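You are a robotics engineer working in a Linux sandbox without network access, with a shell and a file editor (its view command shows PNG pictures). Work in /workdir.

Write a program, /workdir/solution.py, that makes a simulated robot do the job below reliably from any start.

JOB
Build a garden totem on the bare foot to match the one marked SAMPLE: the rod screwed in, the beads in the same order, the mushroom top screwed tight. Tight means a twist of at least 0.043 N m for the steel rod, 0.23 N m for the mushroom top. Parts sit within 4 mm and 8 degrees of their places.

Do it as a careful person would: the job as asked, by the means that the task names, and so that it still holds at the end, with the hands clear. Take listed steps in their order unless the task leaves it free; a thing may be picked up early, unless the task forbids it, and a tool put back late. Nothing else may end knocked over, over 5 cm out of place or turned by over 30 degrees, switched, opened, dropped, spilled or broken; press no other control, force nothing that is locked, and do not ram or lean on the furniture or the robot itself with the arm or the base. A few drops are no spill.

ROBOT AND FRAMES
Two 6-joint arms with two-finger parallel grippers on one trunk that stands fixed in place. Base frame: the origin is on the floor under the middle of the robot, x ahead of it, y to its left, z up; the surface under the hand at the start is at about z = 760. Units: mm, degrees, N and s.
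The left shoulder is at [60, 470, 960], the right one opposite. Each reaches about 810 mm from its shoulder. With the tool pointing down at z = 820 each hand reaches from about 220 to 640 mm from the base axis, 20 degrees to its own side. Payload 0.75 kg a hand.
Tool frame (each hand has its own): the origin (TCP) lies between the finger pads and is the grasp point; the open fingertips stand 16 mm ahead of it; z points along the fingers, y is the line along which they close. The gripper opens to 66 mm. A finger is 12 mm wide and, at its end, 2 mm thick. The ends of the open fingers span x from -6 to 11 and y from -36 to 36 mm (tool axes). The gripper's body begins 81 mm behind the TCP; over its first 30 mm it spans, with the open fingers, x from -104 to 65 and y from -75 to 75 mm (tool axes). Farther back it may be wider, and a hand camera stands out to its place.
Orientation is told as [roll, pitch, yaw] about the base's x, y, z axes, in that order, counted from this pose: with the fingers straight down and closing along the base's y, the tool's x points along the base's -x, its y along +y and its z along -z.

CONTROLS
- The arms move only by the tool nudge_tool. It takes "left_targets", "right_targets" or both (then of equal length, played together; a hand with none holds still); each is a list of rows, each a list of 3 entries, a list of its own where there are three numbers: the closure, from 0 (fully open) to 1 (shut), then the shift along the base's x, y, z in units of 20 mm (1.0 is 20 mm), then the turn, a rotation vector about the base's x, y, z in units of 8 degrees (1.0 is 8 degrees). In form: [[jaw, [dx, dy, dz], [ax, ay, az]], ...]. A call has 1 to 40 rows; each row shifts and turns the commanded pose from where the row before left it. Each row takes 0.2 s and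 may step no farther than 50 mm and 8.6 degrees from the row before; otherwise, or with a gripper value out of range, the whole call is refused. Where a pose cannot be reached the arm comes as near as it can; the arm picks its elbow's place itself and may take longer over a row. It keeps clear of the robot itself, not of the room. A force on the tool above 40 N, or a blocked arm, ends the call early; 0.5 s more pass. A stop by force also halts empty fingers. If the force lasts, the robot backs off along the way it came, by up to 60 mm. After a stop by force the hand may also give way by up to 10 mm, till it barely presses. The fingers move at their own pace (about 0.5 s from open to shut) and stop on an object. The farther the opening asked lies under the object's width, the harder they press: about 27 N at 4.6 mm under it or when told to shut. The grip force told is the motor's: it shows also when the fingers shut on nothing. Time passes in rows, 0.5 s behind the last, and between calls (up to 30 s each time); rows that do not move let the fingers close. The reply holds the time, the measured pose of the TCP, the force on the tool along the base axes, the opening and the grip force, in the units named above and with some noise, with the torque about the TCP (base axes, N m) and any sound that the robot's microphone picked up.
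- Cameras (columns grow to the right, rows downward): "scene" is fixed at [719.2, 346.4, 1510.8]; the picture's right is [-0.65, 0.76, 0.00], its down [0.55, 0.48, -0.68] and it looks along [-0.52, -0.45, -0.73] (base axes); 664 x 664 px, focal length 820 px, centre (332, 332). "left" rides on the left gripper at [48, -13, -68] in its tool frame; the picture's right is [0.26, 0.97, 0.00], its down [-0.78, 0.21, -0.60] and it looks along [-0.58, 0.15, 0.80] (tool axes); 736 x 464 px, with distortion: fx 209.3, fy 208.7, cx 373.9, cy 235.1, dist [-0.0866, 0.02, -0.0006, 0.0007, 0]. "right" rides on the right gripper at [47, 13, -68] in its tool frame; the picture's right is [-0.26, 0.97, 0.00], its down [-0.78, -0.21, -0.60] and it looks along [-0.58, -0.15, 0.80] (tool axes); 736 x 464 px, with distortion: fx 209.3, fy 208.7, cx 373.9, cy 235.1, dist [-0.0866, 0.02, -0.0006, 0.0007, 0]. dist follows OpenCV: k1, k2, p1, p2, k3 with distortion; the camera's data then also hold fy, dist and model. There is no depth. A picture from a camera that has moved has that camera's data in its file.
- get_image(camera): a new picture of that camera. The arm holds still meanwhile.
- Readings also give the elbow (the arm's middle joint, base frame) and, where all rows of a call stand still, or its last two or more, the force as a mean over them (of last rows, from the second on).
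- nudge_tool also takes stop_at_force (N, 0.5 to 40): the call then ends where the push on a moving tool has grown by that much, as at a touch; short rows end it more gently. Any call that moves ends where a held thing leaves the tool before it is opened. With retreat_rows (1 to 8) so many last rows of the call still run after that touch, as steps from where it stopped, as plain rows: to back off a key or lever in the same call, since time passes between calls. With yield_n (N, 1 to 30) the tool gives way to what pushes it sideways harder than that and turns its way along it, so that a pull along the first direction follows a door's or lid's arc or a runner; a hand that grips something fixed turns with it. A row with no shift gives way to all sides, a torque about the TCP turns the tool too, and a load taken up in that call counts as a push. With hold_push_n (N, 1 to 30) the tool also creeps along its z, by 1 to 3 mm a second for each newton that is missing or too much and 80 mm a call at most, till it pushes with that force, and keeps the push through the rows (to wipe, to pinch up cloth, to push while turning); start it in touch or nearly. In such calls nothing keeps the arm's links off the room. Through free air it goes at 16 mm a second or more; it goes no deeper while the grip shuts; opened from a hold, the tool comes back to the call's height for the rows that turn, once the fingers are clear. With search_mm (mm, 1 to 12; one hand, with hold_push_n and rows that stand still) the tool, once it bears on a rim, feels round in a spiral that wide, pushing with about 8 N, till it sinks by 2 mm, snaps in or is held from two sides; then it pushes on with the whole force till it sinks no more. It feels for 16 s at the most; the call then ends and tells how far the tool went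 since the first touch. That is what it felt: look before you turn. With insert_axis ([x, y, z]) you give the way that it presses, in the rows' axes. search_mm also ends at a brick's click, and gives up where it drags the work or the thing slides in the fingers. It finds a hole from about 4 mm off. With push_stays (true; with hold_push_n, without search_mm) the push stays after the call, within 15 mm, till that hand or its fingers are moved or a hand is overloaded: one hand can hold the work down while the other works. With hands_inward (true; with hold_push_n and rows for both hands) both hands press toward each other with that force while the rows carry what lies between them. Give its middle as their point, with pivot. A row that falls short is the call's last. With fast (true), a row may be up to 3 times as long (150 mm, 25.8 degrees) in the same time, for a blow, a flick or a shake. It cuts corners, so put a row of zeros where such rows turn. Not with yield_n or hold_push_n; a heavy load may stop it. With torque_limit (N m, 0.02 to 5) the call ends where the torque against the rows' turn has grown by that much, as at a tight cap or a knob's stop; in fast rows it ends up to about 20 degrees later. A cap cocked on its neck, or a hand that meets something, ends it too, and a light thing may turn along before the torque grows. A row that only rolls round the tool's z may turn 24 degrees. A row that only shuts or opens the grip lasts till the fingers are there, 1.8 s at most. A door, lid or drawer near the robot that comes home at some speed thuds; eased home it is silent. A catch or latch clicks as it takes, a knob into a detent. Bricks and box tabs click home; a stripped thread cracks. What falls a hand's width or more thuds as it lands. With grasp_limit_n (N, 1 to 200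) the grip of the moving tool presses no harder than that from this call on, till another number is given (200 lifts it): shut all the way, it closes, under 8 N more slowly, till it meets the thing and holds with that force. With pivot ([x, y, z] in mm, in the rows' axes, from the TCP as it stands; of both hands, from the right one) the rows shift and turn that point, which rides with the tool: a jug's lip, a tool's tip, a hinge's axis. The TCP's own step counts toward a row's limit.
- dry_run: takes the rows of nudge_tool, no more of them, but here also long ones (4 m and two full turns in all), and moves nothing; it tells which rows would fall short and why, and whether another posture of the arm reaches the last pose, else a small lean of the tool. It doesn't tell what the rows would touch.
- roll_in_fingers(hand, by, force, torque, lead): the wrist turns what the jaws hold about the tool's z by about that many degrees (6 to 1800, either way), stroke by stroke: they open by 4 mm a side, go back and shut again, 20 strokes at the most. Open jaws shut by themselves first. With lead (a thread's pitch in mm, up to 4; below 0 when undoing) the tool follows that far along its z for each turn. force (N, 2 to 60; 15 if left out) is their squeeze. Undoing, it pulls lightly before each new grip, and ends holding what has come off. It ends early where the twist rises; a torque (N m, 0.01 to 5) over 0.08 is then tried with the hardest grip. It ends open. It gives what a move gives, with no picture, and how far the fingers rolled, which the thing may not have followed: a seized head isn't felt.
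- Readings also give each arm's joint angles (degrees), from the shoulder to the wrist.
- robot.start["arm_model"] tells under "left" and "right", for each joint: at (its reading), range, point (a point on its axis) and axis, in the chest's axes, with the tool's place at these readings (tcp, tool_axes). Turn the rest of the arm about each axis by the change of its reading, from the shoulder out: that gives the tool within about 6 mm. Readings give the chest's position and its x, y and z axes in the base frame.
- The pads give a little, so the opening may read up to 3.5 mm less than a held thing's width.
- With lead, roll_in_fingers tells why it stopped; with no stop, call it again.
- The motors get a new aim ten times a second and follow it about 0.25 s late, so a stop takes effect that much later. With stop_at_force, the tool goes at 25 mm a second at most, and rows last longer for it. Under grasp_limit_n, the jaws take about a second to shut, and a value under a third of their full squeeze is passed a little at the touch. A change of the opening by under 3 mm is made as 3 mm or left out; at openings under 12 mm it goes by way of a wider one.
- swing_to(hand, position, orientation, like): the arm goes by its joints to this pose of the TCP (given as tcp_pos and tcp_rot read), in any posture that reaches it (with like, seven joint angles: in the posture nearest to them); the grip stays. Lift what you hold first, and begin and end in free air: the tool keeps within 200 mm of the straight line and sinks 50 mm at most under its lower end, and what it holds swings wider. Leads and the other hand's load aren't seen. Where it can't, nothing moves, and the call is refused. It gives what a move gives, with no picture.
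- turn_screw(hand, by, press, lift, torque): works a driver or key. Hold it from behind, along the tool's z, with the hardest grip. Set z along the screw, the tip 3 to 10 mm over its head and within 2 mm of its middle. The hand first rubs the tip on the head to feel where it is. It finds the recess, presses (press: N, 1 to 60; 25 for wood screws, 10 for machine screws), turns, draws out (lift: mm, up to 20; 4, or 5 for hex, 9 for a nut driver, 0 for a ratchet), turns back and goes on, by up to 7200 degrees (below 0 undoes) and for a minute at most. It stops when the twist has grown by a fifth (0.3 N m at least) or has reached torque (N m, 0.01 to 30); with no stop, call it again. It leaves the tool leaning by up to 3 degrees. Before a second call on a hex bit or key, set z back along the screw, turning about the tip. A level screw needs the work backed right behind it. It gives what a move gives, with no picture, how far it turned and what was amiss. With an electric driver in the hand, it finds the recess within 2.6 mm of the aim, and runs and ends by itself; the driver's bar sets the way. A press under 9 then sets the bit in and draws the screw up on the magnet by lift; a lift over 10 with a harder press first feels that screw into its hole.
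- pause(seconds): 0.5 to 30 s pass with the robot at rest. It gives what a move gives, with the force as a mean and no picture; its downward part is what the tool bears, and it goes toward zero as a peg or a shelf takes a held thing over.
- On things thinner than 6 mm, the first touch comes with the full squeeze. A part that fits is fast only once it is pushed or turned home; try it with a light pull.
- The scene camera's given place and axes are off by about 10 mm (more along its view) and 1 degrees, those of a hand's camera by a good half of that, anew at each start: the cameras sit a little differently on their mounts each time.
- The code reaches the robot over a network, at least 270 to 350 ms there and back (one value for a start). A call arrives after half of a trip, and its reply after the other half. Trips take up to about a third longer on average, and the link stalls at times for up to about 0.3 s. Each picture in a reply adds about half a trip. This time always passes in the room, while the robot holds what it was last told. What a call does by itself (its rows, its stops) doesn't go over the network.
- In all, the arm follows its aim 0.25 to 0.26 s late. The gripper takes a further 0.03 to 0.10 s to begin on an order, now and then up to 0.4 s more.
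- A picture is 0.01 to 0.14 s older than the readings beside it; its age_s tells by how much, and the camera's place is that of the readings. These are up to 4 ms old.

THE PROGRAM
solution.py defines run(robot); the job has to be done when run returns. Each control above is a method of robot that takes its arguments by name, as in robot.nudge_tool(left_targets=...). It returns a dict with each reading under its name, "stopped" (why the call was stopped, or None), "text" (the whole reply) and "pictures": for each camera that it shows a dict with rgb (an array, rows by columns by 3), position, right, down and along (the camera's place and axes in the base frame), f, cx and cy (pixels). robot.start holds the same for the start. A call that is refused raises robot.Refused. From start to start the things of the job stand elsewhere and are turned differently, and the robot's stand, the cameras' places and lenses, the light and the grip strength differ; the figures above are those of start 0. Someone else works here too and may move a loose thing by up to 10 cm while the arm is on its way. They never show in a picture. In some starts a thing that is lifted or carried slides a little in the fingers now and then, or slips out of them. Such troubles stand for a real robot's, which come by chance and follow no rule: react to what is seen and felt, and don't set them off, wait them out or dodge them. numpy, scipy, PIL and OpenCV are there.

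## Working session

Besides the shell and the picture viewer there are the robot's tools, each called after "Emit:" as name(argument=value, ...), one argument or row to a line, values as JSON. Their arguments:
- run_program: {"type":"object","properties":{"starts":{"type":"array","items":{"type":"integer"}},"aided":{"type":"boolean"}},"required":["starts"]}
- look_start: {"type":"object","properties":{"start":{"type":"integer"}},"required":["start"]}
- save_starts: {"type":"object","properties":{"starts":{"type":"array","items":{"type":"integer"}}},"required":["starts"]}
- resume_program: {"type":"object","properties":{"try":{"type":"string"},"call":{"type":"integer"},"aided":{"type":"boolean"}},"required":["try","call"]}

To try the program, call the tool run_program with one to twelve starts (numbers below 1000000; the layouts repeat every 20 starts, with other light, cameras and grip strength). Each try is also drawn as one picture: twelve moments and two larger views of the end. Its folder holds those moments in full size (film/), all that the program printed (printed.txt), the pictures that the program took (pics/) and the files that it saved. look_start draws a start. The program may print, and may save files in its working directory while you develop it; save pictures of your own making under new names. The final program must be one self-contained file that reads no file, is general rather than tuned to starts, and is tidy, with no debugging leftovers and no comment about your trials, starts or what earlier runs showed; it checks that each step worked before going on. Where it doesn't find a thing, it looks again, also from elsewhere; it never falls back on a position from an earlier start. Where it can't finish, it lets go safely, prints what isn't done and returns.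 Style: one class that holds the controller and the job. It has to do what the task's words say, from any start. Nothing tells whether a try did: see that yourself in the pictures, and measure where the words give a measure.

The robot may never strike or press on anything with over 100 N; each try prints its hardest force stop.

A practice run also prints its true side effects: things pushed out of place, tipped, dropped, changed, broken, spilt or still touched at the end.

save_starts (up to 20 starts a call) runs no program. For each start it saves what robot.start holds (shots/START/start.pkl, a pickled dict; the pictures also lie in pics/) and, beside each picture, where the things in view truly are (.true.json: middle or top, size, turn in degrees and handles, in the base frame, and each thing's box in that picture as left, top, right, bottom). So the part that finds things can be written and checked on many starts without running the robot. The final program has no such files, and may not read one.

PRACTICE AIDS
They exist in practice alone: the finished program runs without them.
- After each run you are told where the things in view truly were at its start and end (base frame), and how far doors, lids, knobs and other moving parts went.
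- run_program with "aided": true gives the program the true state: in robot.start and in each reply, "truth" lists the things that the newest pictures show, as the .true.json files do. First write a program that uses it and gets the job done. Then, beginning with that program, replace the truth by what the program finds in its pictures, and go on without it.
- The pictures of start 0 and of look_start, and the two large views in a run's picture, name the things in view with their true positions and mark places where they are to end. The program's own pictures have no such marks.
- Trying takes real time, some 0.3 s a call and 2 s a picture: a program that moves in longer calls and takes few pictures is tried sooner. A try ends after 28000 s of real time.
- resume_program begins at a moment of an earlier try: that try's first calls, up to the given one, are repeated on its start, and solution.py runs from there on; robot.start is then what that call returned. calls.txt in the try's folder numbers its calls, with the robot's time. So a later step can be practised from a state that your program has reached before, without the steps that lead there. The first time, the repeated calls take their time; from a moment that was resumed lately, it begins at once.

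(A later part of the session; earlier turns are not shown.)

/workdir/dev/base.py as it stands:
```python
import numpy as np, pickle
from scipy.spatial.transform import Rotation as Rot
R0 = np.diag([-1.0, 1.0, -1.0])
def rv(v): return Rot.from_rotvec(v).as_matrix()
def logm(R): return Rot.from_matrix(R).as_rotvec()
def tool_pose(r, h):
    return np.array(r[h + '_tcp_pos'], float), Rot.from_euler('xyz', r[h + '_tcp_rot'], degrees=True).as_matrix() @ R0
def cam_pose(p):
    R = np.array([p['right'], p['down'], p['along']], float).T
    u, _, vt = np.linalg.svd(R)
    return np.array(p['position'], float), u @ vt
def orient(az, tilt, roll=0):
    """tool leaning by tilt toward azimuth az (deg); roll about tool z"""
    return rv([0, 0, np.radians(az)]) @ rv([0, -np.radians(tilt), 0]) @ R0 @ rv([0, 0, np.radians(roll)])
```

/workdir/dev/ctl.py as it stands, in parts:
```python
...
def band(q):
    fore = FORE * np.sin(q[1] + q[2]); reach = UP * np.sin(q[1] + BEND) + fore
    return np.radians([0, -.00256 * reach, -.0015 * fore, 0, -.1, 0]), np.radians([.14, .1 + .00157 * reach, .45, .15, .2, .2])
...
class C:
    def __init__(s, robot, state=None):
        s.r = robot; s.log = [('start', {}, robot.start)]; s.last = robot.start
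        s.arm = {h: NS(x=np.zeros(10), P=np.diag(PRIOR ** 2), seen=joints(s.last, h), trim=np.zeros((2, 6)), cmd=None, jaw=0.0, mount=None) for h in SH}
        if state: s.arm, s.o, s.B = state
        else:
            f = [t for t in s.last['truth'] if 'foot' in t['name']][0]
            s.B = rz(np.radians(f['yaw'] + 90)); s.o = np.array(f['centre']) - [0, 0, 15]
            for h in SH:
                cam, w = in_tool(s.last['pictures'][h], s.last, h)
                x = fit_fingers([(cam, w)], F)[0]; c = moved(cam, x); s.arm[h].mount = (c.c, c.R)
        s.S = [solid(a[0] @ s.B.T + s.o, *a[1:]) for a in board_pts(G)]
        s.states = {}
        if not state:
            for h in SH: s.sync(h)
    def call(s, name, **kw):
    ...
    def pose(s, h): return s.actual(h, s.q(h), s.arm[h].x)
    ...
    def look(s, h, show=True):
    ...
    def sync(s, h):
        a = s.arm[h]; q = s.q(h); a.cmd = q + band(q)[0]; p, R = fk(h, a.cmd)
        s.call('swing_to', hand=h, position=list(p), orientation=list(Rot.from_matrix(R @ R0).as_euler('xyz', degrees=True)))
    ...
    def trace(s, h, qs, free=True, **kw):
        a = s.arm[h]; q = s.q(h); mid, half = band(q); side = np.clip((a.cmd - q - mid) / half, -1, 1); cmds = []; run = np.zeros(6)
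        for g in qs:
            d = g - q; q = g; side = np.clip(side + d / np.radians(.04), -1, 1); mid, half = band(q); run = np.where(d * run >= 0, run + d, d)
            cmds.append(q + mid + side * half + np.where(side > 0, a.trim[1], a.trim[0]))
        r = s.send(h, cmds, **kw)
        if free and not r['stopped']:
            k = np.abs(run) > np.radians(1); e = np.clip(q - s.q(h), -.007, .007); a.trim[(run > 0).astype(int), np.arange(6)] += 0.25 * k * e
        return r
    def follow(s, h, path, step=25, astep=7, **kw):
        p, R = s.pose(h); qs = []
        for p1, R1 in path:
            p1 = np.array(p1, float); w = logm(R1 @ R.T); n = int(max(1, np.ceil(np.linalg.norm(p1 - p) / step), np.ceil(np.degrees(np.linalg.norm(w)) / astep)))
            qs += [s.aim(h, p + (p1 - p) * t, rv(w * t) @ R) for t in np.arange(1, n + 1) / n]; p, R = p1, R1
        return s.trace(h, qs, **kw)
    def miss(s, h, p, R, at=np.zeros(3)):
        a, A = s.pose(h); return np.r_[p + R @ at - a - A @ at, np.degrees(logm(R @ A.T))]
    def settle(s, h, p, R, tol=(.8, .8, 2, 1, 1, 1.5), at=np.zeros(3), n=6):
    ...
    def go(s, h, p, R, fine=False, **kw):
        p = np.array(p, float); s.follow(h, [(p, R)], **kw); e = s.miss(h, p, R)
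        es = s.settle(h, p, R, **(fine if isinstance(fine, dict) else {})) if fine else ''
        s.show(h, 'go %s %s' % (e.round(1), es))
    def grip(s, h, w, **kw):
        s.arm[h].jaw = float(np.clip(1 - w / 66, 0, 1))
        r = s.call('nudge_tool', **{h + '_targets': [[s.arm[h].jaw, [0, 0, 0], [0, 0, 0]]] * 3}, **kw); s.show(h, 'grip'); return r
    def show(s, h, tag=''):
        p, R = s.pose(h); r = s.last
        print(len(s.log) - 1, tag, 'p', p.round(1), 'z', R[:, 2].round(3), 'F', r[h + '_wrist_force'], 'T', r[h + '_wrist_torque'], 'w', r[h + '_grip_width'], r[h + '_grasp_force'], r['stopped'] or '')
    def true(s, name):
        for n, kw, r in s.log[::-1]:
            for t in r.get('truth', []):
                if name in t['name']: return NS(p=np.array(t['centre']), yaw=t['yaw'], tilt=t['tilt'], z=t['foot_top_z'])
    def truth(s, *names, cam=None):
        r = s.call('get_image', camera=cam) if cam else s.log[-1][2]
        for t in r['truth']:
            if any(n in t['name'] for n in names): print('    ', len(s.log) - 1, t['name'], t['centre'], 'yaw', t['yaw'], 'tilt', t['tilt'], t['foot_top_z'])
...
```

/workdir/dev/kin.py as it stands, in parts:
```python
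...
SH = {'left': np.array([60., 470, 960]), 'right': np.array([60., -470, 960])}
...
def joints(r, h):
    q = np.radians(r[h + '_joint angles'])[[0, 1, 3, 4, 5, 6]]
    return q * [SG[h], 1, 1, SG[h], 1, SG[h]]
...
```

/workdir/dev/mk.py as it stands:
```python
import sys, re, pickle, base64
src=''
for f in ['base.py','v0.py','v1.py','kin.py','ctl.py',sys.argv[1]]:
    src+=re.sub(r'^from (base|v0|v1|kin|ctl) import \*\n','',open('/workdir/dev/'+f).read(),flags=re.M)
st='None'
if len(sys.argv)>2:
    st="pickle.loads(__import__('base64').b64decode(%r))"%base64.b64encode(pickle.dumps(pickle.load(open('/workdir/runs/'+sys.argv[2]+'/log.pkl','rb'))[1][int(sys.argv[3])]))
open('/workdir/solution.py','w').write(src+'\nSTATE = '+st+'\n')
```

```bash
cd /workdir/dev; cat > p7.py <<'E'
up = np.array([0, 0, 1.]); GP = np.array([2, 0, 7.])
def at(P, R, g=GP): return P - R @ g
def setup(s):
    h = 'left'; foot = s.o * [1, 1, 0]
    az = np.degrees(np.arctan2(*(foot - SH[h])[1::-1])); D = np.linalg.norm((foot - SH[h])[:2]); tilt, half = (0, 120) if D < 550 else (30, 48)
    return h, foot, az, tilt, half
def strokes(s, n, zg, wopen, name, limit=None, push=4, looks=2, force=200):
    h, foot, az, tilt, half = setup(s); kw = dict(astep=20, fast=True) if tilt == 0 else dict(astep=6)
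    for i in range(n):
        s.grip(h, wopen, False); z = zg(); c = foot + up * z
        s.follow(h, [(at(c, orient(b, tilt)), orient(b, tilt)) for b in np.linspace(azimuth(s, h), az + half, 13)[1:]], **kw)
        if i < looks: s.look(h, False); R = orient(az + half, tilt); s.settle(h, at(c, R), R, (1, 1, 3, 1.5, 1.5, 3))
        s.grip(h, 0, False, grasp_limit_n=force); y0 = s.true(name).yaw; T = []
        bs = np.linspace(az + half, az - half, 13)[1:]
        r = s.follow(h, [(at(c - up * push, orient(b, tilt)), orient(b, tilt)) for b in bs], free=False, hold=2, **kw, **({'torque_limit': limit} if limit else {}))
        t = s.true(name); f = s.true('foot'); e = s.miss(h, at(c, orient(az - half, tilt)), orient(az - half, tilt))
        print(len(s.log) - 1, 'stroke', i, 'turn', round((y0 - t.yaw) % 360), t.p, t.tilt, 'foot', f.p, f.yaw, f.tilt, 'e', e.round(1), 'Fz', r[h + '_wrist_force'][2], 'Tz', r[h + '_wrist_torque'][2], 'g', r[h + '_grip_width'], r[h + '_grasp_force'], r['stopped'] or '')
        if r['stopped']: s.grip(h, wopen, False); s.sync(h); return
        if i < looks: s.look(h, False)
def azimuth(s, h):
    R = s.pose(h)[1]; h, foot, az, tilt, half = setup(s)
    return az + (np.degrees(np.arctan2(-R[0, 1], R[1, 1])) - az + 180) % 360 - 180
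def main(s):
    h, foot, az, tilt, half = setup(s); rod = s.true('rod').p * [1, 1, 0]; R = orient(az, tilt)
    s.go('right', (280, -470, 1100), orient(0, 0), step=40); s.look(h); s.grip(h, 30)
    s.go(h, at(rod + up * 960, R), R); s.look(h)
    s.go(h, at(rod + up * 930, R), R); s.look(h)
    s.go(h, at(rod + up * 892, R), R, True); s.look(h); s.settle(h, at(rod + up * 892, R), R)
    s.grip(h, 0); s.truth('rod')
    s.go(h, at(rod + up * 940, R), R, step=12); s.truth('rod')
    s.go(h, at(foot + up * 940, R), R); s.look(h); s.truth('rod')
    s.go(h, at(foot + up * 928, R), R, True); s.look(h); s.settle(h, at(foot + up * 928, R), R); s.truth('rod')
    s.go(h, at(foot + up * 914, R), R, step=3, free=False); s.truth('rod', 'foot')
    strokes(s, 16 if tilt == 0 else 38, lambda: 912, 20, 'rod')
    s.grip(h, 30); s.go(h, at(foot + up * 970, R), R); s.look(h); s.truth('rod', 'foot')
E
python3 - <<'E'
s=open('ctl.py').read()
s=s.replace("def grip(s, h, w, **kw):","def grip(s, h, w, show=True, **kw):").replace("""[0, 0, 0]]] * 3}, **kw); s.show(h, 'grip'); return r""","""[0, 0, 0]]] * 1}, **kw)
        if show: s.show(h, 'grip')
        return r""")
open('ctl.py','w').write(s)
E
python3 mk.py p7.py
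```

```text
(no output)
```

Emit:
run_program(
  starts=[2,7],
  aided=true,
)

```text
start 2: the program ran to its end; ended at 260 s after 91 calls; force stops 0; side effects: none; picture: runs/010_start2/film.png
truly, at the start (base frame, mm): blue bead middle [262.0, 85.0, 785.0], turned 23.0 degrees; yellow bead middle [254.0, 208.0, 778.0], turned 34.0 degrees; green bead middle [256.0, -92.0, 788.0], turned -90.0 degrees; pink bead middle [348.0, 326.0, 778.0], turned 165.0 degrees; purple bead middle [413.0, 9.0, 783.0], turned -170.0 degrees; steel rod middle [365.0, 15.0, 842.0], turned -90.0 degrees; mushroom top middle [453.0, 183.0, 790.0], turned 75.0 degrees; sample totem middle [407.0, -85.0, 866.0], turned -90.0 degrees; bare totem foot middle [375.0, 100.0, 785.0], turned -90.0 degrees; totem board middle [345.0, 100.0, 780.0], turned -90.0 degrees
truly, at the end (base frame, mm): blue bead middle [262.0, 85.0, 785.0], turned 23.0 degrees; yellow bead middle [254.0, 208.0, 778.0], turned 34.0 degrees; green bead middle [256.0, -92.0, 788.0], turned -90.0 degrees; pink bead middle [348.0, 326.0, 778.0], turned 165.0 degrees; purple bead middle [413.0, 9.0, 783.0], turned -170.0 degrees; steel rod middle [375.0, 100.0, 862.0], turned -107.0 degrees; mushroom top middle [453.0, 183.0, 790.0], turned 75.0 degrees; bare totem foot middle [375.0, 100.0, 785.0], turned -91.0 degrees; totem board middle [345.0, 100.0, 780.0], turned -90.0 degrees; sample totem middle [407.0, -85.0, 866.0], turned -90.0 degrees; painted plate middle [649.0, 33.0, 771.0], turned -90.0 degrees; phone middle [609.0, 333.0, 765.0], turned -126.0 degrees; palette middle [749.0, 192.0, 766.0], turned -52.0 degrees; dusty tile middle [555.0, -550.0, 763.0], turned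 -104.0 degrees
 stroke 1 turn 241 [375. 100. 868.] 0 foot [375. 100. 785.] -91.0 0 e [-1.3 -0.8 -1.4  0.3  0.4 -0.1] Fz 0.3 Tz -0.04 g 6.8 27.5 
36 stroke 2 turn 241 [375. 100. 867.] 0 foot [375. 100. 785.] -91.0 0 e [ 0.5  0.2 -1.8  0.4  0.2  0.2] Fz 0.5 Tz 0.02 g 6.8 27.7 
40 stroke 3 turn 240 [376.  99. 866.] 0 foot [376.  99. 785.] -91.0 0 e [ 0.3  0.4 -2.   0.3  0.1 -0. ] Fz 2.6 Tz 0.05 g 6.8 26.7 
44 stroke 4 turn 240 [376.  99. 865.] 0 foot [376.  99. 785.] -90.0 0 e [ 0.5  0.8 -2.1  0.5  0.  -0.2] Fz 0.7 Tz 0.05 g 6.8 27.6 
48 stroke 5 turn 240 [376.  99. 864.] 0 foot [376.  99. 785.] -91.0 0 e [ 1.1  0.7 -2.4  0.5  0.1 -0. ] Fz -0.1 Tz 0.08 g 6.8 26.9 
52 stroke 6 turn 240 [376.  99. 864.] 0 foot [376.  99. 785.] -90.0 0 e [ 1.2  0.6 -3.   0.6  0.2  0. ] Fz -0.7 Tz 0.04 g 6.8 26.5 
56 stroke 7 turn 241 [376. 100. 863.] 0 foot [376.  99. 785.] -90.0 0 e [ 1.   0.4 -2.6  0.6  0.2  0.3] Fz 0.0 Tz -0.06 g 6.8 26.9 
60 stroke 8 turn 238 [376. 100. 862.] 0 foot [376. 100. 785.] -90.0 0 e [ 1.  -0.2 -3.1  0.5  0.2 -0.4] Fz -0.7 Tz 0.05 g 6.8 27.6 
64 stroke 9 turn 13 [376. 100. 862.] 0 foot [376. 100. 785.] -90.0 0 e [-0.2 -0.5 -3.1  0.6  0.3 -0.4] Fz -0.2 Tz 0.07 g 6.8 26.8 
68 stroke 10 turn 1 [376. 100. 862.] 0 foot [376. 100. 785.] -90.0 0 e [-0.9 -0.3 -3.   0.4  0.2 -0.1] Fz -0.2 Tz 0.07 g 6.8 27.1 
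72 stroke 11 turn 1 [376. 100. 862.] 0 foot [376. 100. 785.] -91.0 0 e [ 0.5 -0.2 -2.7  0.5  0.1 -0.1] Fz 0.1 Tz 0.12 g 6.8 27.3 
76 stroke 12 turn 1 [376. 100. 862.] 0 foot [375. 100. 785.] -91.0 0 e [ 0.7 -0.2 -3.6  0.4  0.3 -0. ] Fz -0.6 Tz 0.05 g 6.8 27.3 
80 stroke 13 turn 1 [375. 100. 862.] 0 foot [375. 100. 785.] -91.0 0 e [ 0.  -0.5 -4.1  0.4  0.3 -0. ] Fz 1.4 Tz 0.08 g 6.8 26.5 
84 stroke 14 turn 0 [376. 100. 862.] 0 foot [375. 100. 785.] -91.0 0 e [ 0.5 -0.2 -4.6  0.6  0.1  0.4] Fz 1.9 Tz 0.05 g 6.8 26.6 
88 stroke 15 turn 1 [375. 100. 862.] 0 foot [375. 100. 785.] -91.0 0 e [ 0.1 -0.3 -4.9  0.6  0.1  0.2] Fz -0.5 Tz 0.08 g 6.8 27.3 
89 grip p [373.1 100.8 922.9] z [ 0.004 -0.008 -1.   ] F [6.1, -6.7, -1.4] T [0.07, 0.18, 0.02] w 29.5 0.1 
90 go [-0.3 -4.1 -4.2  0.5  0.1  0.1]  p [376.6 102.6 981.2] z [ 0.002 -0.009 -1.   ] F [-0.1, 0.3, -4.4] T [-0.16, -0.15, -0.04] w 29.5 0.1 
91 look left corr [ 0.7 -0.1  0.8] [-0.2 -0.1  0.1] w 0.42 dq [ 0.58  0.58 -1.07  0.21  2.02 -1.56] q [-50.  25.  70.  -1.  83.   2.]
     91 steel rod [375.0, 100.0, 862.0] yaw -107.0 tilt 0 [790.0, 934.0]
     91 bare totem foot [375.0, 100.0, 785.0] yaw -91.0 tilt 0 [770.0, 800.0]

start 7: the program ran to its end; ended at 571 s after 175 calls; force stops 0; side effects: none; picture: runs/010_start7/film.png
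truly, at the start (base frame, mm): blue bead middle [402.0, -65.0, 785.0], turned -94.0 degrees; yellow bead middle [555.0, 155.0, 778.0], turned -90.0 degrees; green bead middle [416.0, 46.0, 788.0], turned -88.0 degrees; pink bead middle [550.0, 341.0, 768.0], turned 26.0 degrees; purple bead middle [399.0, 156.0, 783.0], turned -176.0 degrees; steel rod middle [515.0, -35.0, 842.0], turned -90.0 degrees; mushroom top middle [475.0, 146.0, 790.0], turned -84.0 degrees; sample totem middle [557.0, -135.0, 866.0], turned -90.0 degrees; totem board middle [495.0, 50.0, 780.0], turned -90.0 degrees; bare totem foot middle [525.0, 50.0, 785.0], turned -90.0 degrees
truly, at the end (base frame, mm): blue bead middle [403.0, -67.0, 785.0], turned -94.0 degrees; yellow bead middle [556.0, 153.0, 778.0], turned -90.0 degrees; green bead middle [417.0, 44.0, 788.0], turned -88.0 degrees; pink bead middle [550.0, 341.0, 768.0], turned 26.0 degrees; purple bead middle [400.0, 154.0, 783.0], turned -176.0 degrees; steel rod middle [526.0, 49.0, 862.0], turned -90.0 degrees; mushroom top middle [476.0, 144.0, 790.0], turned -84.0 degrees; bare totem foot middle [526.0, 49.0, 785.0], turned -90.0 degrees; totem board middle [496.0, 48.0, 780.0], turned -90.0 degrees; sample totem middle [558.0, -137.0, 866.0], turned -90.0 degrees; painted plate middle [799.0, -18.0, 771.0], turned -90.0 degrees; phone middle [759.0, 283.0, 765.0], turned -126.0 degrees; palette middle [899.0, 142.0, 766.0], turned -52.0 degrees
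122 stroke 23 turn 66 [528.  45. 863.] 1 foot [527.  47. 786.] -90.0 1 e [-2.3 10.8 -9.1  1.4  1.2 -0.5] Fz -0.2 Tz 0.09 g 6.6 32.8 
126 stroke 24 turn 8 [526.  49. 862.] 0 foot [526.  48. 785.] -91.0 0 e [-0.4 13.7 -8.2  1.5  1.6  0.2] Fz -0.5 Tz 0.08 g 3.0 33.0 
130 stroke 25 turn 0 [526.  49. 862.] 0 foot [526.  49. 785.] -91.0 0 e [-0.5 15.2 -7.5  1.7  1.3 -0.1] Fz -0.3 Tz 0.12 g 2.7 32.8 
134 stroke 26 turn 0 [526.  50. 863.] 1 foot [525.  48. 786.] -90.0 1 e [ 0.3 15.5 -9.2  1.9  1.4 -0.4] Fz -0.4 Tz 0.15 g 1.4 33.1 
138 stroke 27 turn 0 [525.  49. 862.] 1 foot [525.  48. 786.] -90.0 1 e [ 0.1 17.4 -9.2  1.8  1.4 -0.4] Fz 0.0 Tz 0.15 g 1.3 32.5 
142 stroke 28 turn 0 [526.  49. 862.] 0 foot [526.  49. 785.] -91.0 0 e [ 0.  18.1 -9.   1.8  1.4 -0.5] Fz 0.5 Tz 0.2 g 1.4 32.8 
146 stroke 29 turn 359 [526.  49. 862.] 0 foot [525.  48. 785.] -90.0 0 e [ 0.2 18.2 -9.6  1.8  1.4 -0.4] Fz -0.1 Tz 0.14 g 1.3 32.4 
150 stroke 30 turn 1 [526.  49. 862.] 0 foot [526.  49. 785.] -91.0 0 e [-0.5 19.  -9.9  1.8  1.3 -0.4] Fz -0.6 Tz 0.17 g 1.3 33.2 
154 stroke 31 turn 0 [526.  49. 862.] 0 foot [526.  49. 785.] -91.0 0 e [ -1.1  18.7 -10.3   1.7   1.4  -0.7] Fz -0.3 Tz 0.15 g 1.4 33.1 
158 stroke 32 turn 0 [526.  49. 862.] 0 foot [525.  48. 785.] -90.0 0 e [  0.2  19.  -10.9   1.8   1.4  -0.4] Fz -0.8 Tz 0.13 g 1.0 32.8 
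162 stroke 33 turn 0 [525.  49. 862.] 1 foot [525.  48. 786.] -90.0 1 e [  0.2  19.2 -11.8   2.1   1.7   0. ] Fz -0.7 Tz 0.11 g 1.0 33.3 
166 stroke 34 turn 0 [525.  48. 862.] 0 foot [525.  48. 785.] -90.0 0 e [  0.2  20.  -12.4   2.2   2.1  -0.4] Fz 0.1 Tz 0.15 g 1.0 33.3 
   # 170 ['stopped in row 26 (left hand): the held thing left the tool; the commanded pose is now the measured one']
170 stroke 35 turn 0 [526.  49. 862.] 0 foot [526.  49. 785.] -90.0 0 e [  0.5  20.6 -15.6   2.5   2.4  -0.1] Fz 0.0 Tz 0.01 g 0.0 24.7 stopped in row 26 (left hand): the held thing left the tool; the commanded pose is now the measured one
173 grip p [525.3  31.6 933.9] z [ 0.041 -0.535 -0.844] F [12.8, -7.5, 1.2] T [0.04, 0.18, -0.08] w 30.1 0.0 
174 go [ 0.7  0.2 11.   1.1 -0.4 -1. ]  p [523.  51. 966.] z [ 0.372 -0.346 -0.862] F [12.2, -11.7, -0.4] T [-0.17, -0.04, 0.01] w 30.1 0.1 
175 look left corr [ 0.4  1.  -1. ] [ 0.3  0.1 -0.1] w 0.54 dq [ 0.19 -0.18  0.38 -0.26 -0.16 -0.16] q [-42.  36.  59.  -0.  54.  -1.]
     175 steel rod [526.0, 49.0, 862.0] yaw -90.0 tilt 0 [790.0, 934.0]
     175 bare totem foot [526.0, 49.0, 785.0] yaw -90.0 tilt 0 [770.0, 800.0]
```

```bash
cd /workdir; grep -v look runs/010_start2/printed.txt | cut -c1-190 | head -40
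```

```text
3 go [ 0.3 -0.5 -2.8 -0.1  0.5 -0.2]  p [ 279.7 -469.5 1102.8] z [ 0.009  0.002 -1.   ] F [1.6, 0.1, -2.0] T [-0.01, -0.2, 0.02] w 65.9 0.1 
5 grip p [ 308.4  185.1 1092.8] z [-0.015  0.03  -0.999] F [1.2, -0.4, 0.2] T [0.04, 0.13, -0.06] w 29.9 0.0 
6 go [ 0.7  0.6 -0.5  0.2 -0.1  0.1]  p [365.6  12.9 967.5] z [-0.003 -0.003 -1.   ] F [-9.8, 15.0, -5.3] T [-0.21, -0.09, 0.0] w 29.9 0.1 
8 go [ 0.1  0.1 -1.1  0.2  0.3  0.3]  p [366.2  13.3 938.1] z [ 0.005 -0.003 -1.   ] F [11.9, -17.6, 2.6] T [0.14, 0.19, -0.02] w 29.9 0.2 
10 go [0.4 0.3 0.4 0.1 0.  0.2] [0.6] p [365.9  13.2 898.6] z [ 0.    -0.001 -1.   ] F [1.6, -3.0, 2.0] T [0.27, 0.06, 0.01] w 29.9 0.2 
12 grip p [365.6  13.5 896.5] z [-0.004  0.004 -1.   ] F [1.4, -2.5, 4.5] T [0.3, 0.14, -0.02] w 6.8 27.3 
     12 steel rod [364.0, 14.0, 842.0] yaw -90.0 tilt 1 [770.0, 915.0]
13 go [ 0.6 -0.4  1.  -0.  -0.  -0.1]  p [365.7  13.9 946. ] z [-0.  0. -1.] F [0.5, -0.6, -4.6] T [-0.25, -0.05, 0.01] w 6.8 27.5 
     13 steel rod [365.0, 14.0, 891.0] yaw -90.0 tilt 1 [819.0, 963.0]
14 go [-1.2 -0.9  0.1 -0.2  0.  -0. ]  p [377.5  99.3 946.9] z [ 0.001  0.003 -1.   ] F [10.0, -12.8, 0.5] T [0.14, 0.2, 0.02] w 6.8 27.5 
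     15 steel rod [377.0, 100.0, 893.0] yaw -90.0 tilt 1 [821.0, 965.0]
18 go [-0.5 -0.6  1.5 -0.   0.   0.1] [1.2, 1.9, 0.6] p [376.   98.5 935.7] z [ 0.    -0.006 -1.   ] F [5.9, -6.5, -0.6] T [0.08, 0.17, 0.0] w 6.8 26.7 
     19 steel rod [375.0, 100.0, 881.0] yaw -91.0 tilt 1 [808.0, 953.0]
20 go [-0.3 -0.1 -2.9  0.2  0.2  0.1]  p [376.6  98.5 923.9] z [ 0.004 -0.003 -1.   ] F [1.4, -1.1, 10.5] T [0.23, 0.29, -0.02] w 6.8 26.6 
     20 steel rod [375.0, 100.0, 869.0] yaw -90.0 tilt 0 [797.0, 941.0]
     20 bare totem foot [375.0, 100.0, 785.0] yaw -90.0 tilt 0 [770.0, 800.0]
25 stroke 0 turn 242 [376. 100. 869.] 0 foot [376. 100. 785.] -90.0 0 e [-2.7 -1.2 -0.6  0.3  0.6 -0.1] Fz 0.9 Tz 0.01 g 6.8 26.6 
31 stroke 1 turn 241 [375. 100. 868.] 0 foot [375. 100. 785.] -91.0 0 e [-1.3 -0.8 -1.4  0.3  0.4 -0.1] Fz 0.3 Tz -0.04 g 6.8 27.5 
36 stroke 2 turn 241 [375. 100. 867.] 0 foot [375. 100. 785.] -91.0 0 e [ 0.5  0.2 -1.8  0.4  0.2  0.2] Fz 0.5 Tz 0.02 g 6.8 27.7 
40 stroke 3 turn 240 [376.  99. 866.] 0 foot [376.  99. 785.] -91.0 0 e [ 0.3  0.4 -2.   0.3  0.1 -0. ] Fz 2.6 Tz 0.05 g 6.8 26.7 
44 stroke 4 turn 240 [376.  99. 865.] 0 foot [376.  99. 785.] -90.0 0 e [ 0.5  0.8 -2.1  0.5  0.  -0.2] Fz 0.7 Tz 0.05 g 6.8 27.6 
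48 stroke 5 turn 240 [376.  99. 864.] 0 foot [376.  99. 785.] -91.0 0 e [ 1.1  0.7 -2.4  0.5  0.1 -0. ] Fz -0.1 Tz 0.08 g 6.8 26.9 
52 stroke 6 turn 240 [376.  99. 864.] 0 foot [376.  99. 785.] -90.0 0 e [ 1.2  0.6 -3.   0.6  0.2  0. ] Fz -0.7 Tz 0.04 g 6.8 26.5 
56 stroke 7 turn 241 [376. 100. 863.] 0 foot [376.  99. 785.] -90.0 0 e [ 1.   0.4 -2.6  0.6  0.2  0.3] Fz 0.0 Tz -0.06 g 6.8 26.9 
60 stroke 8 turn 238 [376. 100. 862.] 0 foot [376. 100. 785.] -90.0 0 e [ 1.  -0.2 -3.1  0.5  0.2 -0.4] Fz -0.7 Tz 0.05 g 6.8 27.6 
64 stroke 9 turn 13 [376. 100. 862.] 0 foot [376. 100. 785.] -90.0 0 e [-0.2 -0.5 -3.1  0.6  0.3 -0.4] Fz -0.2 Tz 0.07 g 6.8 26.8 
68 stroke 10 turn 1 [376. 100. 862.] 0 foot [376. 100. 785.] -90.0 0 e [-0.9 -0.3 -3.   0.4  0.2 -0.1] Fz -0.2 Tz 0.07 g 6.8 27.1 
72 stroke 11 turn 1 [376. 100. 862.] 0 foot [376. 100. 785.] -91.0 0 e [ 0.5 -0.2 -2.7  0.5  0.1 -0.1] Fz 0.1 Tz 0.12 g 6.8 27.3 
76 stroke 12 turn 1 [376. 100. 862.] 0 foot [375. 100. 785.] -91.0 0 e [ 0.7 -0.2 -3.6  0.4  0.3 -0. ] Fz -0.6 Tz 0.05 g 6.8 27.3 
80 stroke 13 turn 1 [375. 100. 862.] 0 foot [375. 100. 785.] -91.0 0 e [ 0.  -0.5 -4.1  0.4  0.3 -0. ] Fz 1.4 Tz 0.08 g 6.8 26.5 
84 stroke 14 turn 0 [376. 100. 862.] 0 foot [375. 100. 785.] -91.0 0 e [ 0.5 -0.2 -4.6  0.6  0.1  0.4] Fz 1.9 Tz 0.05 g 6.8 26.6 
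88 stroke 15 turn 1 [375. 100. 862.] 0 foot [375. 100. 785.] -91.0 0 e [ 0.1 -0.3 -4.9  0.6  0.1  0.2] Fz -0.5 Tz 0.08 g 6.8 27.3 
89 grip p [373.1 100.8 922.9] z [ 0.004 -0.008 -1.   ] F [6.1, -6.7, -1.4] T [0.07, 0.18, 0.02] w 29.5 0.1 
90 go [-0.3 -4.1 -4.2  0.5  0.1  0.1]  p [376.6 102.6 981.2] z [ 0.002 -0.009 -1.   ] F [-0.1, 0.3, -4.4] T [-0.16, -0.15, -0.04] w 29.5 0.1 
     91 steel rod [375.0, 100.0, 862.0] yaw -107.0 tilt 0 [790.0, 934.0]
     91 bare totem foot [375.0, 100.0, 785.0] yaw -91.0 tilt 0 [770.0, 800.0]
```

```bash
cd /workdir/dev; cat > t9.py <<'E'
from ctl import *
np.set_printoptions(suppress=True, linewidth=200, precision=2, floatmode='fixed')
log,st=pickle.load(open('../runs/010_start7/log.pkl','rb'))
t0=0
for i in list(range(22,46))+list(range(100,108)):
    n,kw,r=log[i]
    if 'left_tcp_pos' not in r: continue
    a=st[i][0]['left']; q=joints(r,'left'); 
    if n=='nudge_tool':
        # state saved before call i+1 holds cmd for call i+1; use st[i-1]
        c=st[i-1][0]['left'].cmd
        print(i,len(kw['left_targets']),round(r['t']-t0,1),kw['left_targets'][0][0]>0.9,'lag',np.degrees(c-q-band(q)[0]),'trim',np.degrees(a.trim).mean(0), r['left_tcp_pos'],r['left_grip_width'])
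    t0=r['t']
E
python3 t9.py; grep stroke ../runs/010_start7/printed.txt | head -24 | cut -c1-150 | awk 'NR%3==1'
```

```text
22 7 29.3 True lag [-0.02  1.03  1.03 -0.24 -0.34 -0.26] trim [-0.04  0.01 -0.03  0.04 -0.02 -0.04] [524.8, 48.5, 925.5] 6.7
23 1 2.1 False lag [-0.02  1.03  1.13 -0.14 -0.44 -0.26] trim [-0.04  0.01 -0.03  0.04 -0.02 -0.04] [524.8, 48.6, 925.6] 19.7
24 13 3.4 False lag [-0.10  0.67  0.10  0.12 -0.32 -0.34] trim [-0.04 -0.04  0.02  0.03 -0.07 -0.05] [523.0, 48.7, 920.4] 19.7
26 1 1.7 True lag [-0.10  0.67  0.20  0.12 -0.22 -0.14] trim [-0.04 -0.04  0.02  0.03 -0.07 -0.05] [523.0, 48.2, 920.3] 6.6
27 26 6.1 True lag [ 0.16  1.21 -0.85 -0.40  0.52  0.40] trim [-0.04 -0.04  0.02  0.03 -0.07 -0.05] [525.5, 50.2, 917.9] 6.6
29 1 2.1 False lag [ 0.16  1.21 -0.65 -0.40  0.12  0.40] trim [-0.04 -0.04  0.02  0.03 -0.07 -0.05] [524.6, 50.6, 918.0] 19.5
30 25 5.8 False lag [-0.16  0.68  0.22  0.35 -0.23 -0.41] trim [-0.04 -0.07  0.07  0.06 -0.12 -0.08] [523.7, 48.2, 919.6] 19.5
32 1 1.8 True lag [-0.16  0.58  0.32  0.35 -0.23 -0.41] trim [-0.04 -0.07  0.07  0.06 -0.12 -0.08] [523.7, 47.9, 919.7] 6.7
33 26 6.0 True lag [ 0.15  1.17 -0.83 -0.32  0.45  0.16] trim [-0.04 -0.07  0.07  0.06 -0.12 -0.08] [525.5, 50.0, 917.3] 6.7
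35 1 2.2 False lag [ 0.15  1.17 -0.73 -0.32  0.15  0.06] trim [-0.04 -0.07  0.07  0.06 -0.12 -0.08] [524.8, 50.1, 917.5] 19.7
36 25 5.8 False lag [-0.15  1.08 -0.53  0.31  0.39 -0.37] trim [-0.04 -0.05  0.06  0.08 -0.09 -0.09] [523.6, 48.0, 920.1] 19.7
37 1 1.2 True lag [-0.15  0.78 -0.03  0.31  0.09 -0.27] trim [-0.04 -0.05  0.06  0.08 -0.09 -0.09] [523.8, 47.6, 920.2] 6.7
38 26 6.0 True lag [ 0.13  1.11 -0.16 -0.24  0.23  0.15] trim [-0.04 -0.05  0.06  0.08 -0.09 -0.09] [525.6, 49.4, 918.1] 6.7
39 1 1.9 False lag [ 0.13  1.11 -0.16 -0.24  0.03  0.15] trim [-0.04 -0.05  0.06  0.08 -0.09 -0.09] [525.2, 49.6, 918.1] 19.7
40 25 5.8 False lag [-0.14  0.72  0.04  0.14  0.06 -0.29] trim [-0.04 -0.07  0.11  0.06 -0.11 -0.08] [524.9, 48.4, 920.5] 19.7
41 1 1.4 True lag [-0.04  0.52  0.74  0.24 -0.54 -0.39] trim [-0.04 -0.07  0.11  0.06 -0.11 -0.08] [524.5, 47.9, 921.2] 6.6
42 26 6.1 True lag [ 0.13  0.96  0.24 -0.14 -0.11  0.25] trim [-0.04 -0.07  0.11  0.06 -0.11 -0.08] [525.5, 49.1, 918.7] 6.7
43 1 1.8 False lag [ 0.13  0.96  0.34 -0.14 -0.31  0.25] trim [-0.04 -0.07  0.11  0.06 -0.11 -0.08] [525.0, 49.4, 918.7] 19.7
44 25 5.8 False lag [-0.15  0.58  0.54  0.52 -0.28 -0.68] trim [-0.05 -0.11  0.16  0.10 -0.16 -0.13] [524.3, 47.6, 920.7] 19.7
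45 1 1.2 True lag [-0.15  0.58  0.54  0.32 -0.18 -0.48] trim [-0.05 -0.11  0.16  0.10 -0.16 -0.13] [524.4, 47.4, 920.9] 6.6
100 25 208.1 False lag [ 0.05 -1.27  4.34  0.39 -1.87 -1.12] trim [ 0.05 -0.75  0.86  0.15 -0.80 -0.42] [529.0, 43.6, 928.8] 19.7
101 1 1.3 True lag [ 0.05 -1.27  4.34  0.19 -1.87 -1.12] trim [ 0.05 -0.75  0.86  0.15 -0.80 -0.42] [529.1, 43.7, 928.8] 6.6
102 26 6.0 True lag [ 0.53 -0.99  4.25 -0.44 -2.10  1.65] trim [ 0.05 -0.75  0.86  0.15 -0.80 -0.42] [527.1, 42.8, 926.1] 6.7
103 1 1.6 False lag [ 0.53 -1.09  4.05 -0.14 -1.90  1.35] trim [ 0.05 -0.75  0.86  0.15 -0.80 -0.42] [526.9, 42.4, 925.2] 19.7
104 25 5.8 False lag [ 0.04 -1.37  4.44  0.49 -1.97 -1.26] trim [ 0.05 -0.80  0.91  0.16 -0.85 -0.46] [529.0, 43.5, 928.4] 19.7
105 1 1.4 True lag [ 0.04 -1.37  4.44  0.19 -2.07 -1.26] trim [ 0.05 -0.80  0.91  0.16 -0.85 -0.46] [529.5, 44.4, 928.9] 6.6
106 26 6.1 True lag [ 0.53 -0.99  3.95 -0.24 -1.70  1.55] trim [ 0.05 -0.80  0.91  0.16 -0.85 -0.46] [527.5, 42.5, 926.0] 6.7
107 1 1.6 False lag [ 0.53 -0.99  3.75 -0.04 -1.50  1.25] trim [ 0.05 -0.80  0.91  0.16 -0.85 -0.46] [527.2, 42.1, 925.1] 19.7
27 stroke 0 turn 98 [526.  49. 869.] 0 foot [526.  49. 785.] -90.0 0 e [-0.2 -0.1  2.8 -0.1  0.2 -0.3] Fz 0.0 Tz 0.06 g 6.6 32.9 
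42 stroke 3 turn 91 [526.  49. 868.] 0 foot [526.  49. 785.] -90.0 0 e [-0.3  1.5 -0.5  0.2  0.3  0.1] Fz 0.7 Tz 0.09 g 6.7 33.0 
54 stroke 6 turn 90 [526.  48. 867.] 0 foot [526.  49. 785.] -90.0 0 e [-0.6  2.6 -2.   0.4  0.3  0. ] Fz 1.2 Tz 0.07 g 6.7 32.8 
66 stroke 9 turn 91 [527.  48. 866.] 0 foot [526.  48. 785.] -90.0 0 e [-0.8  3.7 -4.1  0.6  0.5 -0.3] Fz 0.6 Tz 0.1 g 6.7 33.0 
78 stroke 12 turn 90 [527.  47. 866.] 1 foot [527.  48. 786.] -90.0 1 e [-1.   6.1 -7.7  0.4  0.7 -0.4] Fz 0.6 Tz 0.07 g 6.7 33.0 
90 stroke 15 turn 91 [527.  47. 865.] 1 foot [527.  48. 786.] -90.0 1 e [-1.1  6.4 -7.5  0.8  0.9 -0.7] Fz 1.0 Tz 0.09 g 6.7 32.5 
102 stroke 18 turn 89 [528.  47. 864.] 1 foot [527.  48. 786.] -90.0 1 e [-2.   7.8 -7.9  0.7  0.8 -0.4] Fz -0.4 Tz 0.06 g 6.7 33.4 
114 stroke 21 turn 90 [527.  46. 863.] 1 foot [527.  47. 786.] -90.0 1 e [-1.7  9.  -8.6  1.4  1.1 -0.3] Fz 0.0 Tz 0.1 g 6.7 33.4 
```

```bash
cd /workdir/dev; cat > t9.py <<'E'
from ctl import *
np.set_printoptions(suppress=True, linewidth=200, precision=2, floatmode='fixed')
for run in ('010_start7','010_start2'):
  log,st=pickle.load(open('../runs/%s/log.pkl'%run,'rb'))
  for dec in (9,3,2):
    out=[]
    for i,(n,kw,r) in enumerate(log):
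        if n=='swing_to' and kw['hand']=='left':
            p=np.array(kw['position']); R=Rot.from_euler('xyz',kw['orientation'],degrees=True).as_matrix()@R0
        if n=='nudge_tool' and 'left_targets' in kw:
            for j,d,w in kw['left_targets']:
                p=p+np.round(d,dec)*20; R=rv(np.radians(np.round(w,dec)*8))@R
            a,A=tool_pose(r,'left')
            if len(kw['left_targets'])>10 and kw['left_targets'][0][0]<.9: out.append(np.r_[p-a,np.degrees(logm(R@A.T))])
    print(run,dec); print(np.array(out)[2::8][:4])
print(log[30][1])
print(set(k for n,kw,r in log for k in r))
E
python3 t9.py | cut -c1-600
```

```text
010_start7 9
[[ 1.35 -2.74 10.50 -0.99 -1.12  0.09]
 [ 0.20  0.15  7.81 -0.85 -1.08  0.22]
 [-1.03  3.13  7.44 -0.63 -0.72  0.19]
 [-3.23  5.88 10.39 -1.21 -0.41  0.11]]
010_start7 3
[[ 1.37 -2.78 10.57 -0.98 -1.16  0.06]
 [-0.07 -0.22  7.87 -0.90 -1.29  0.27]
 [-1.61  2.38  7.41 -0.65 -1.06  0.25]
 [-4.17  4.80 10.19 -1.23 -0.83  0.26]]
010_start7 2
[[  0.69  -0.56   9.99  -0.29  -1.29   0.16]
 [ -6.71  11.94   4.49   6.64  -3.13  -0.75]
 [ -9.21  16.34   3.49   9.12  -3.73  -0.74]
 [-19.01  25.14   7.69  10.47  -4.43   1.10]]
010_start2 9
[[ 1.43 -1.75 15.62 -1.51 -1.27  0.38]
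 [ 0.01 -3.46 13.84 -1.61 -1.16  0.36]]
010_start2 3
[[ 1.49 -1.55 15.64 -1.44 -1.31  0.33]
 [ 0.35 -2.29 13.82 -1.48 -1.40  0.37]]
010_start2 2
[[ 1.83 -2.13 17.12 -1.62 -0.73  0.41]
 [-1.17 -5.43 17.62 -4.45 -1.44 -1.05]]
{'left_targets': [[1.0, [0, 0, 0], [0, 0, 0]]], 'grasp_limit_n': 200}
{'left_mean force', 'chest axes', 'stopped', "right joints allow a turn about the tool's z of", 'truth', 'right_elbow', 'right_mean force', 'right_grasp_force', 'taken', 'right_joint angles', 'right_wrist_torque', 'left_tcp_rot', 't', 'chest position', 'arm_model', 'pictures', 'left_elbow', 'left_tcp_pos', 'text', 'left_joint angles', 'left_wrist_torque', 'left_grasp_force', 'right_grip_width', "left joints allow a turn about the tool's z of", 'right_tcp_pos', 'left_grip_width', 'left_wrist_force', 'right_tcp_rot', 'right_wrist_force'}
```

```bash
cd /workdir/dev; python3 - <<'E'
s=open('ctl.py').read()
s=s.replace("""a.trim[(run > 0).astype(int), np.arange(6)] += 0.25 * k * e""","""a.cmd = a.cmd - 0.45 * k * e; a.trim += 0.12 * k * e * np.sign(run) * [[-1], [1]]""")
s=s.replace("""        if not state:
            for h in SH: s.sync(h)""","""        for h in SH: s.sync(h); s.arm[h].trim[:] = 0""")
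open('ctl.py','w').write(s)
s=open('p7.py').read()
open('p8.py','w').write(s[:s.index('def main')].replace("13)[1:]","14)[1:]").replace("astep=6","astep=8")+'''
def main(s):
    h, foot, az, tilt0, half = setup(s); level = 800
    for name, H in (('blue', 30), ('yellow', 15), ('green', 36), ('pink', 15), ('purple', 26), ('mushroom', 39)):
        b = s.true(name); p = b.p.copy(); a = np.degrees(np.arctan2(*(p - SH[h])[1::-1])); tilt = 25 if name in ('blue', 'green') else 0
        R = orient(a, tilt); R2 = orient(az, tilt); low = 16 * np.cos(np.radians(tilt)) + 9 * np.sin(np.radians(tilt))
        zc = min(H / 2, 15); p[2] = b.z[0] + zc; g = np.array([2, 0, 7.]); dz = max(0, low + 2.5 - zc + (R @ g)[2]); g = g - R.T @ up * dz
        s.grip(h, 66, False); s.follow(h, [(s.pose(h)[0] * [1, 1, 0] + up * 985, s.pose(h)[1]), (at(p * [1, 1, 0] + up * 950, R), R), (at(p + up * 70, R, g), R)]); s.look(h)
        s.go(h, at(p, R, g), R, True, step=15); s.look(h); s.grip(h, 0); s.truth(name)
        s.follow(h, [(at(p + up * 30, R, g), R), (at(p * [1, 1, 0] + up * 965, R, g), R), (at(foot + up * 965, R2, g), R2)]); s.look(h); s.truth(name)
        c = foot + up * (934 + zc + 6); s.go(h, at(c, R2, g), R2, True); s.look(h); s.truth(name)
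        for i in range(2):
            d = (foot - s.true(name).p) * [1, 1, 0]; c = c + d * 0.8; s.settle(h, at(c, R2, g), R2)
        s.truth(name, 'foot')
        if name == 'mushroom':
            for z in (3, 7, 11, 15): s.go(h, at(c - up * z, R2, g), R2, free=False); s.truth(name)
            break
        s.go(h, at(c - up * 16, R2, g), R2, step=4, free=False); s.truth(name, 'foot')
        z = max(level + zc + 1, 934 - (74 + g[2]) / np.cos(np.radians(tilt)))
        s.go(h, at(c * [1, 1, 0] + up * z, R2, g), R2, step=12, free=False); s.truth(name, 'foot'); s.look(h); s.grip(h, 66); s.truth(name, 'foot'); level += H
    s.look(h); s.truth('mushroom', cam='scene')
''')
E
python3 mk.py p8.py 010_start2 90
```

```text
(no output)
```

Emit:
resume_program(
  try="010_start2",
  call=91,
  aided=true,
)

```text
start 2: the program ran to its end; ended at 434 s after 115 calls; force stops 0; side effects: totem top is still touched; picture: runs/011_start2/film.png
truly, at the start (base frame, mm): blue bead middle [262.0, 85.0, 785.0], turned 23.0 degrees; yellow bead middle [254.0, 208.0, 778.0], turned 34.0 degrees; green bead middle [256.0, -92.0, 788.0], turned -90.0 degrees; pink bead middle [348.0, 326.0, 778.0], turned 165.0 degrees; purple bead middle [413.0, 9.0, 783.0], turned -170.0 degrees; steel rod middle [365.0, 15.0, 842.0], turned -90.0 degrees; mushroom top middle [453.0, 183.0, 790.0], turned 75.0 degrees; sample totem middle [407.0, -85.0, 866.0], turned -90.0 degrees; bare totem foot middle [375.0, 100.0, 785.0], turned -90.0 degrees; totem board middle [345.0, 100.0, 780.0], turned -90.0 degrees
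truly, at the end (base frame, mm): blue bead middle [375.0, 100.0, 815.0], turned 36.0 degrees; yellow bead middle [375.0, 101.0, 838.0], turned 38.0 degrees; green bead middle [375.0, 101.0, 863.0], turned -68.0 degrees; pink bead middle [375.0, 101.0, 889.0], turned 142.0 degrees; purple bead middle [375.0, 100.0, 909.0], turned -167.0 degrees; mushroom top middle [375.0, 100.0, 947.0], turned 62.0 degrees; bare totem foot middle [375.0, 100.0, 785.0], turned -91.0 degrees; totem board middle [345.0, 100.0, 780.0], turned -90.0 degrees; sample totem middle [407.0, -85.0, 866.0], turned -90.0 degrees; painted plate middle [649.0, 33.0, 771.0], turned -90.0 degrees; phone middle [609.0, 333.0, 765.0], turned -126.0 degrees; palette middle [749.0, 192.0, 766.0], turned -52.0 degrees; dusty tile middle [555.0, -550.0, 763.0], turned -104.0 degrees
t 0 [896.0, 922.0]
     96 bare totem foot [375.0, 100.0, 785.0] yaw -91.0 tilt 0 [770.0, 800.0]
99 look left corr [-0.5 -0.6 -0. ] [ 0.1  0.  -0. ] w 0.21 dq [ 0.29  0.53 -0.76  0.3   1.92 -1.9 ] q [-37.  32.  82.  -0.  64.   2.]
100 go [ 0.4  0.6  0.3  0.  -0.1  0.2] [0.9] p [454.2 181.2 791.7] z [-0.002 -0.    -1.   ] F [1.1, -0.6, 3.4] T [0.16, 0.2, -0.03] w 65.9 0.0 
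101 look left corr [-0.   0.   0.3] [ 0.  -0.  -0.1] w 0.13 dq [ 0.28  0.48 -0.74  0.34  1.92 -1.83] q [-37.  39.  85.  -0.  55.   2.]
102 grip p [453.9 181.1 791.6] z [-0.004 -0.001 -1.   ] F [-0.6, -0.4, 5.0] T [-0.13, 0.13, 0.04] w 48.6 26.8 
     102 mushroom top [453.0, 182.0, 790.0] yaw 76.0 tilt 0 [770.0, 809.0]
104 look left corr [ 0.4 -0.1  0. ] [-0.1 -0.1  0.2] w 0.33 dq [ 0.33  0.5  -0.78  0.33  1.85 -1.96] q [-50.  26.  70.  -0.  83.   2.]
     104 mushroom top [376.0, 100.0, 970.0] yaw 62.0 tilt 0 [950.0, 990.0]
108 go [ 0.8 -0.5  1.1 -0.4 -0.4  0.3] [1.4, 1.2, 1.5, 0.9] p [376.2  98.  963.2] z [-0.001 -0.002 -1.   ] F [7.7, -8.2, -0.6] T [0.14, 0.19, -0.01] w 48.6 26.8 
109 look left corr [ 0.3  0.1 -0.3] [ 0.   0.1 -0. ] w 0.33 dq [ 0.36  0.54 -0.8   0.3   1.87 -1.91] q [-50.  26.  71.  -0.  81.   2.]
     109 mushroom top [375.0, 100.0, 960.0] yaw 62.0 tilt 0 [941.0, 980.0]
     109 mushroom top [375.0, 100.0, 960.0] yaw 62.0 tilt 0 [941.0, 980.0]
     109 bare totem foot [375.0, 100.0, 785.0] yaw -91.0 tilt 0 [770.0, 800.0]
110 go [ 0.   0.1 -0.8  0.1 -0.1  0.3]  p [376.3  98.4 959.8] z [-0.001 -0.002 -1.   ] F [1.8, -1.3, 3.0] T [0.13, 0.22, 0.01] w 48.6 26.8 
     110 mushroom top [375.0, 100.0, 957.0] yaw 61.0 tilt 0 [937.0, 977.0]
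111 go [-0.5 -0.6  1.9 -0.3 -0.1 -0.2]  p [376.8  99.1 953.1] z [-0.001  0.006 -1.   ] F [1.7, -1.0, 3.2] T [0.16, 0.24, 0.01] w 48.6 27.0 
     111 mushroom top [376.0, 100.0, 951.0] yaw 62.0 tilt 0 [931.0, 970.0]
112 go [ 0.8 -0.2  1.5 -0.1 -0.3  0.1]  p [375.5  98.6 949.5] z [-0.005  0.002 -1.   ] F [6.8, -9.8, -2.6] T [0.19, 0.04, 0.02] w 48.6 27.3 
     112 mushroom top [375.0, 100.0, 947.0] yaw 61.0 tilt 0 [927.0, 966.0]
113 go [-0.2  0.2 -2.1  0.3  0.2 -0.2]  p [376.5  98.3 949.1] z [ 0.004 -0.006 -1.   ] F [4.3, -4.2, 4.1] T [-0.03, 0.15, 0.0] w 48.6 27.1 
     113 mushroom top [375.0, 100.0, 947.0] yaw 62.0 tilt 0 [927.0, 966.0]
114 look left corr [0.1 0.  0.1] [ 0.   0.1 -0. ] w 0.32 dq [ 0.38  0.58 -0.86  0.27  1.93 -1.87] q [-50.  26.  74.  -0.  78.   1.]
     115 mushroom top [375.0, 100.0, 947.0] yaw 62.0 tilt 0 [927.0, 966.0]
```

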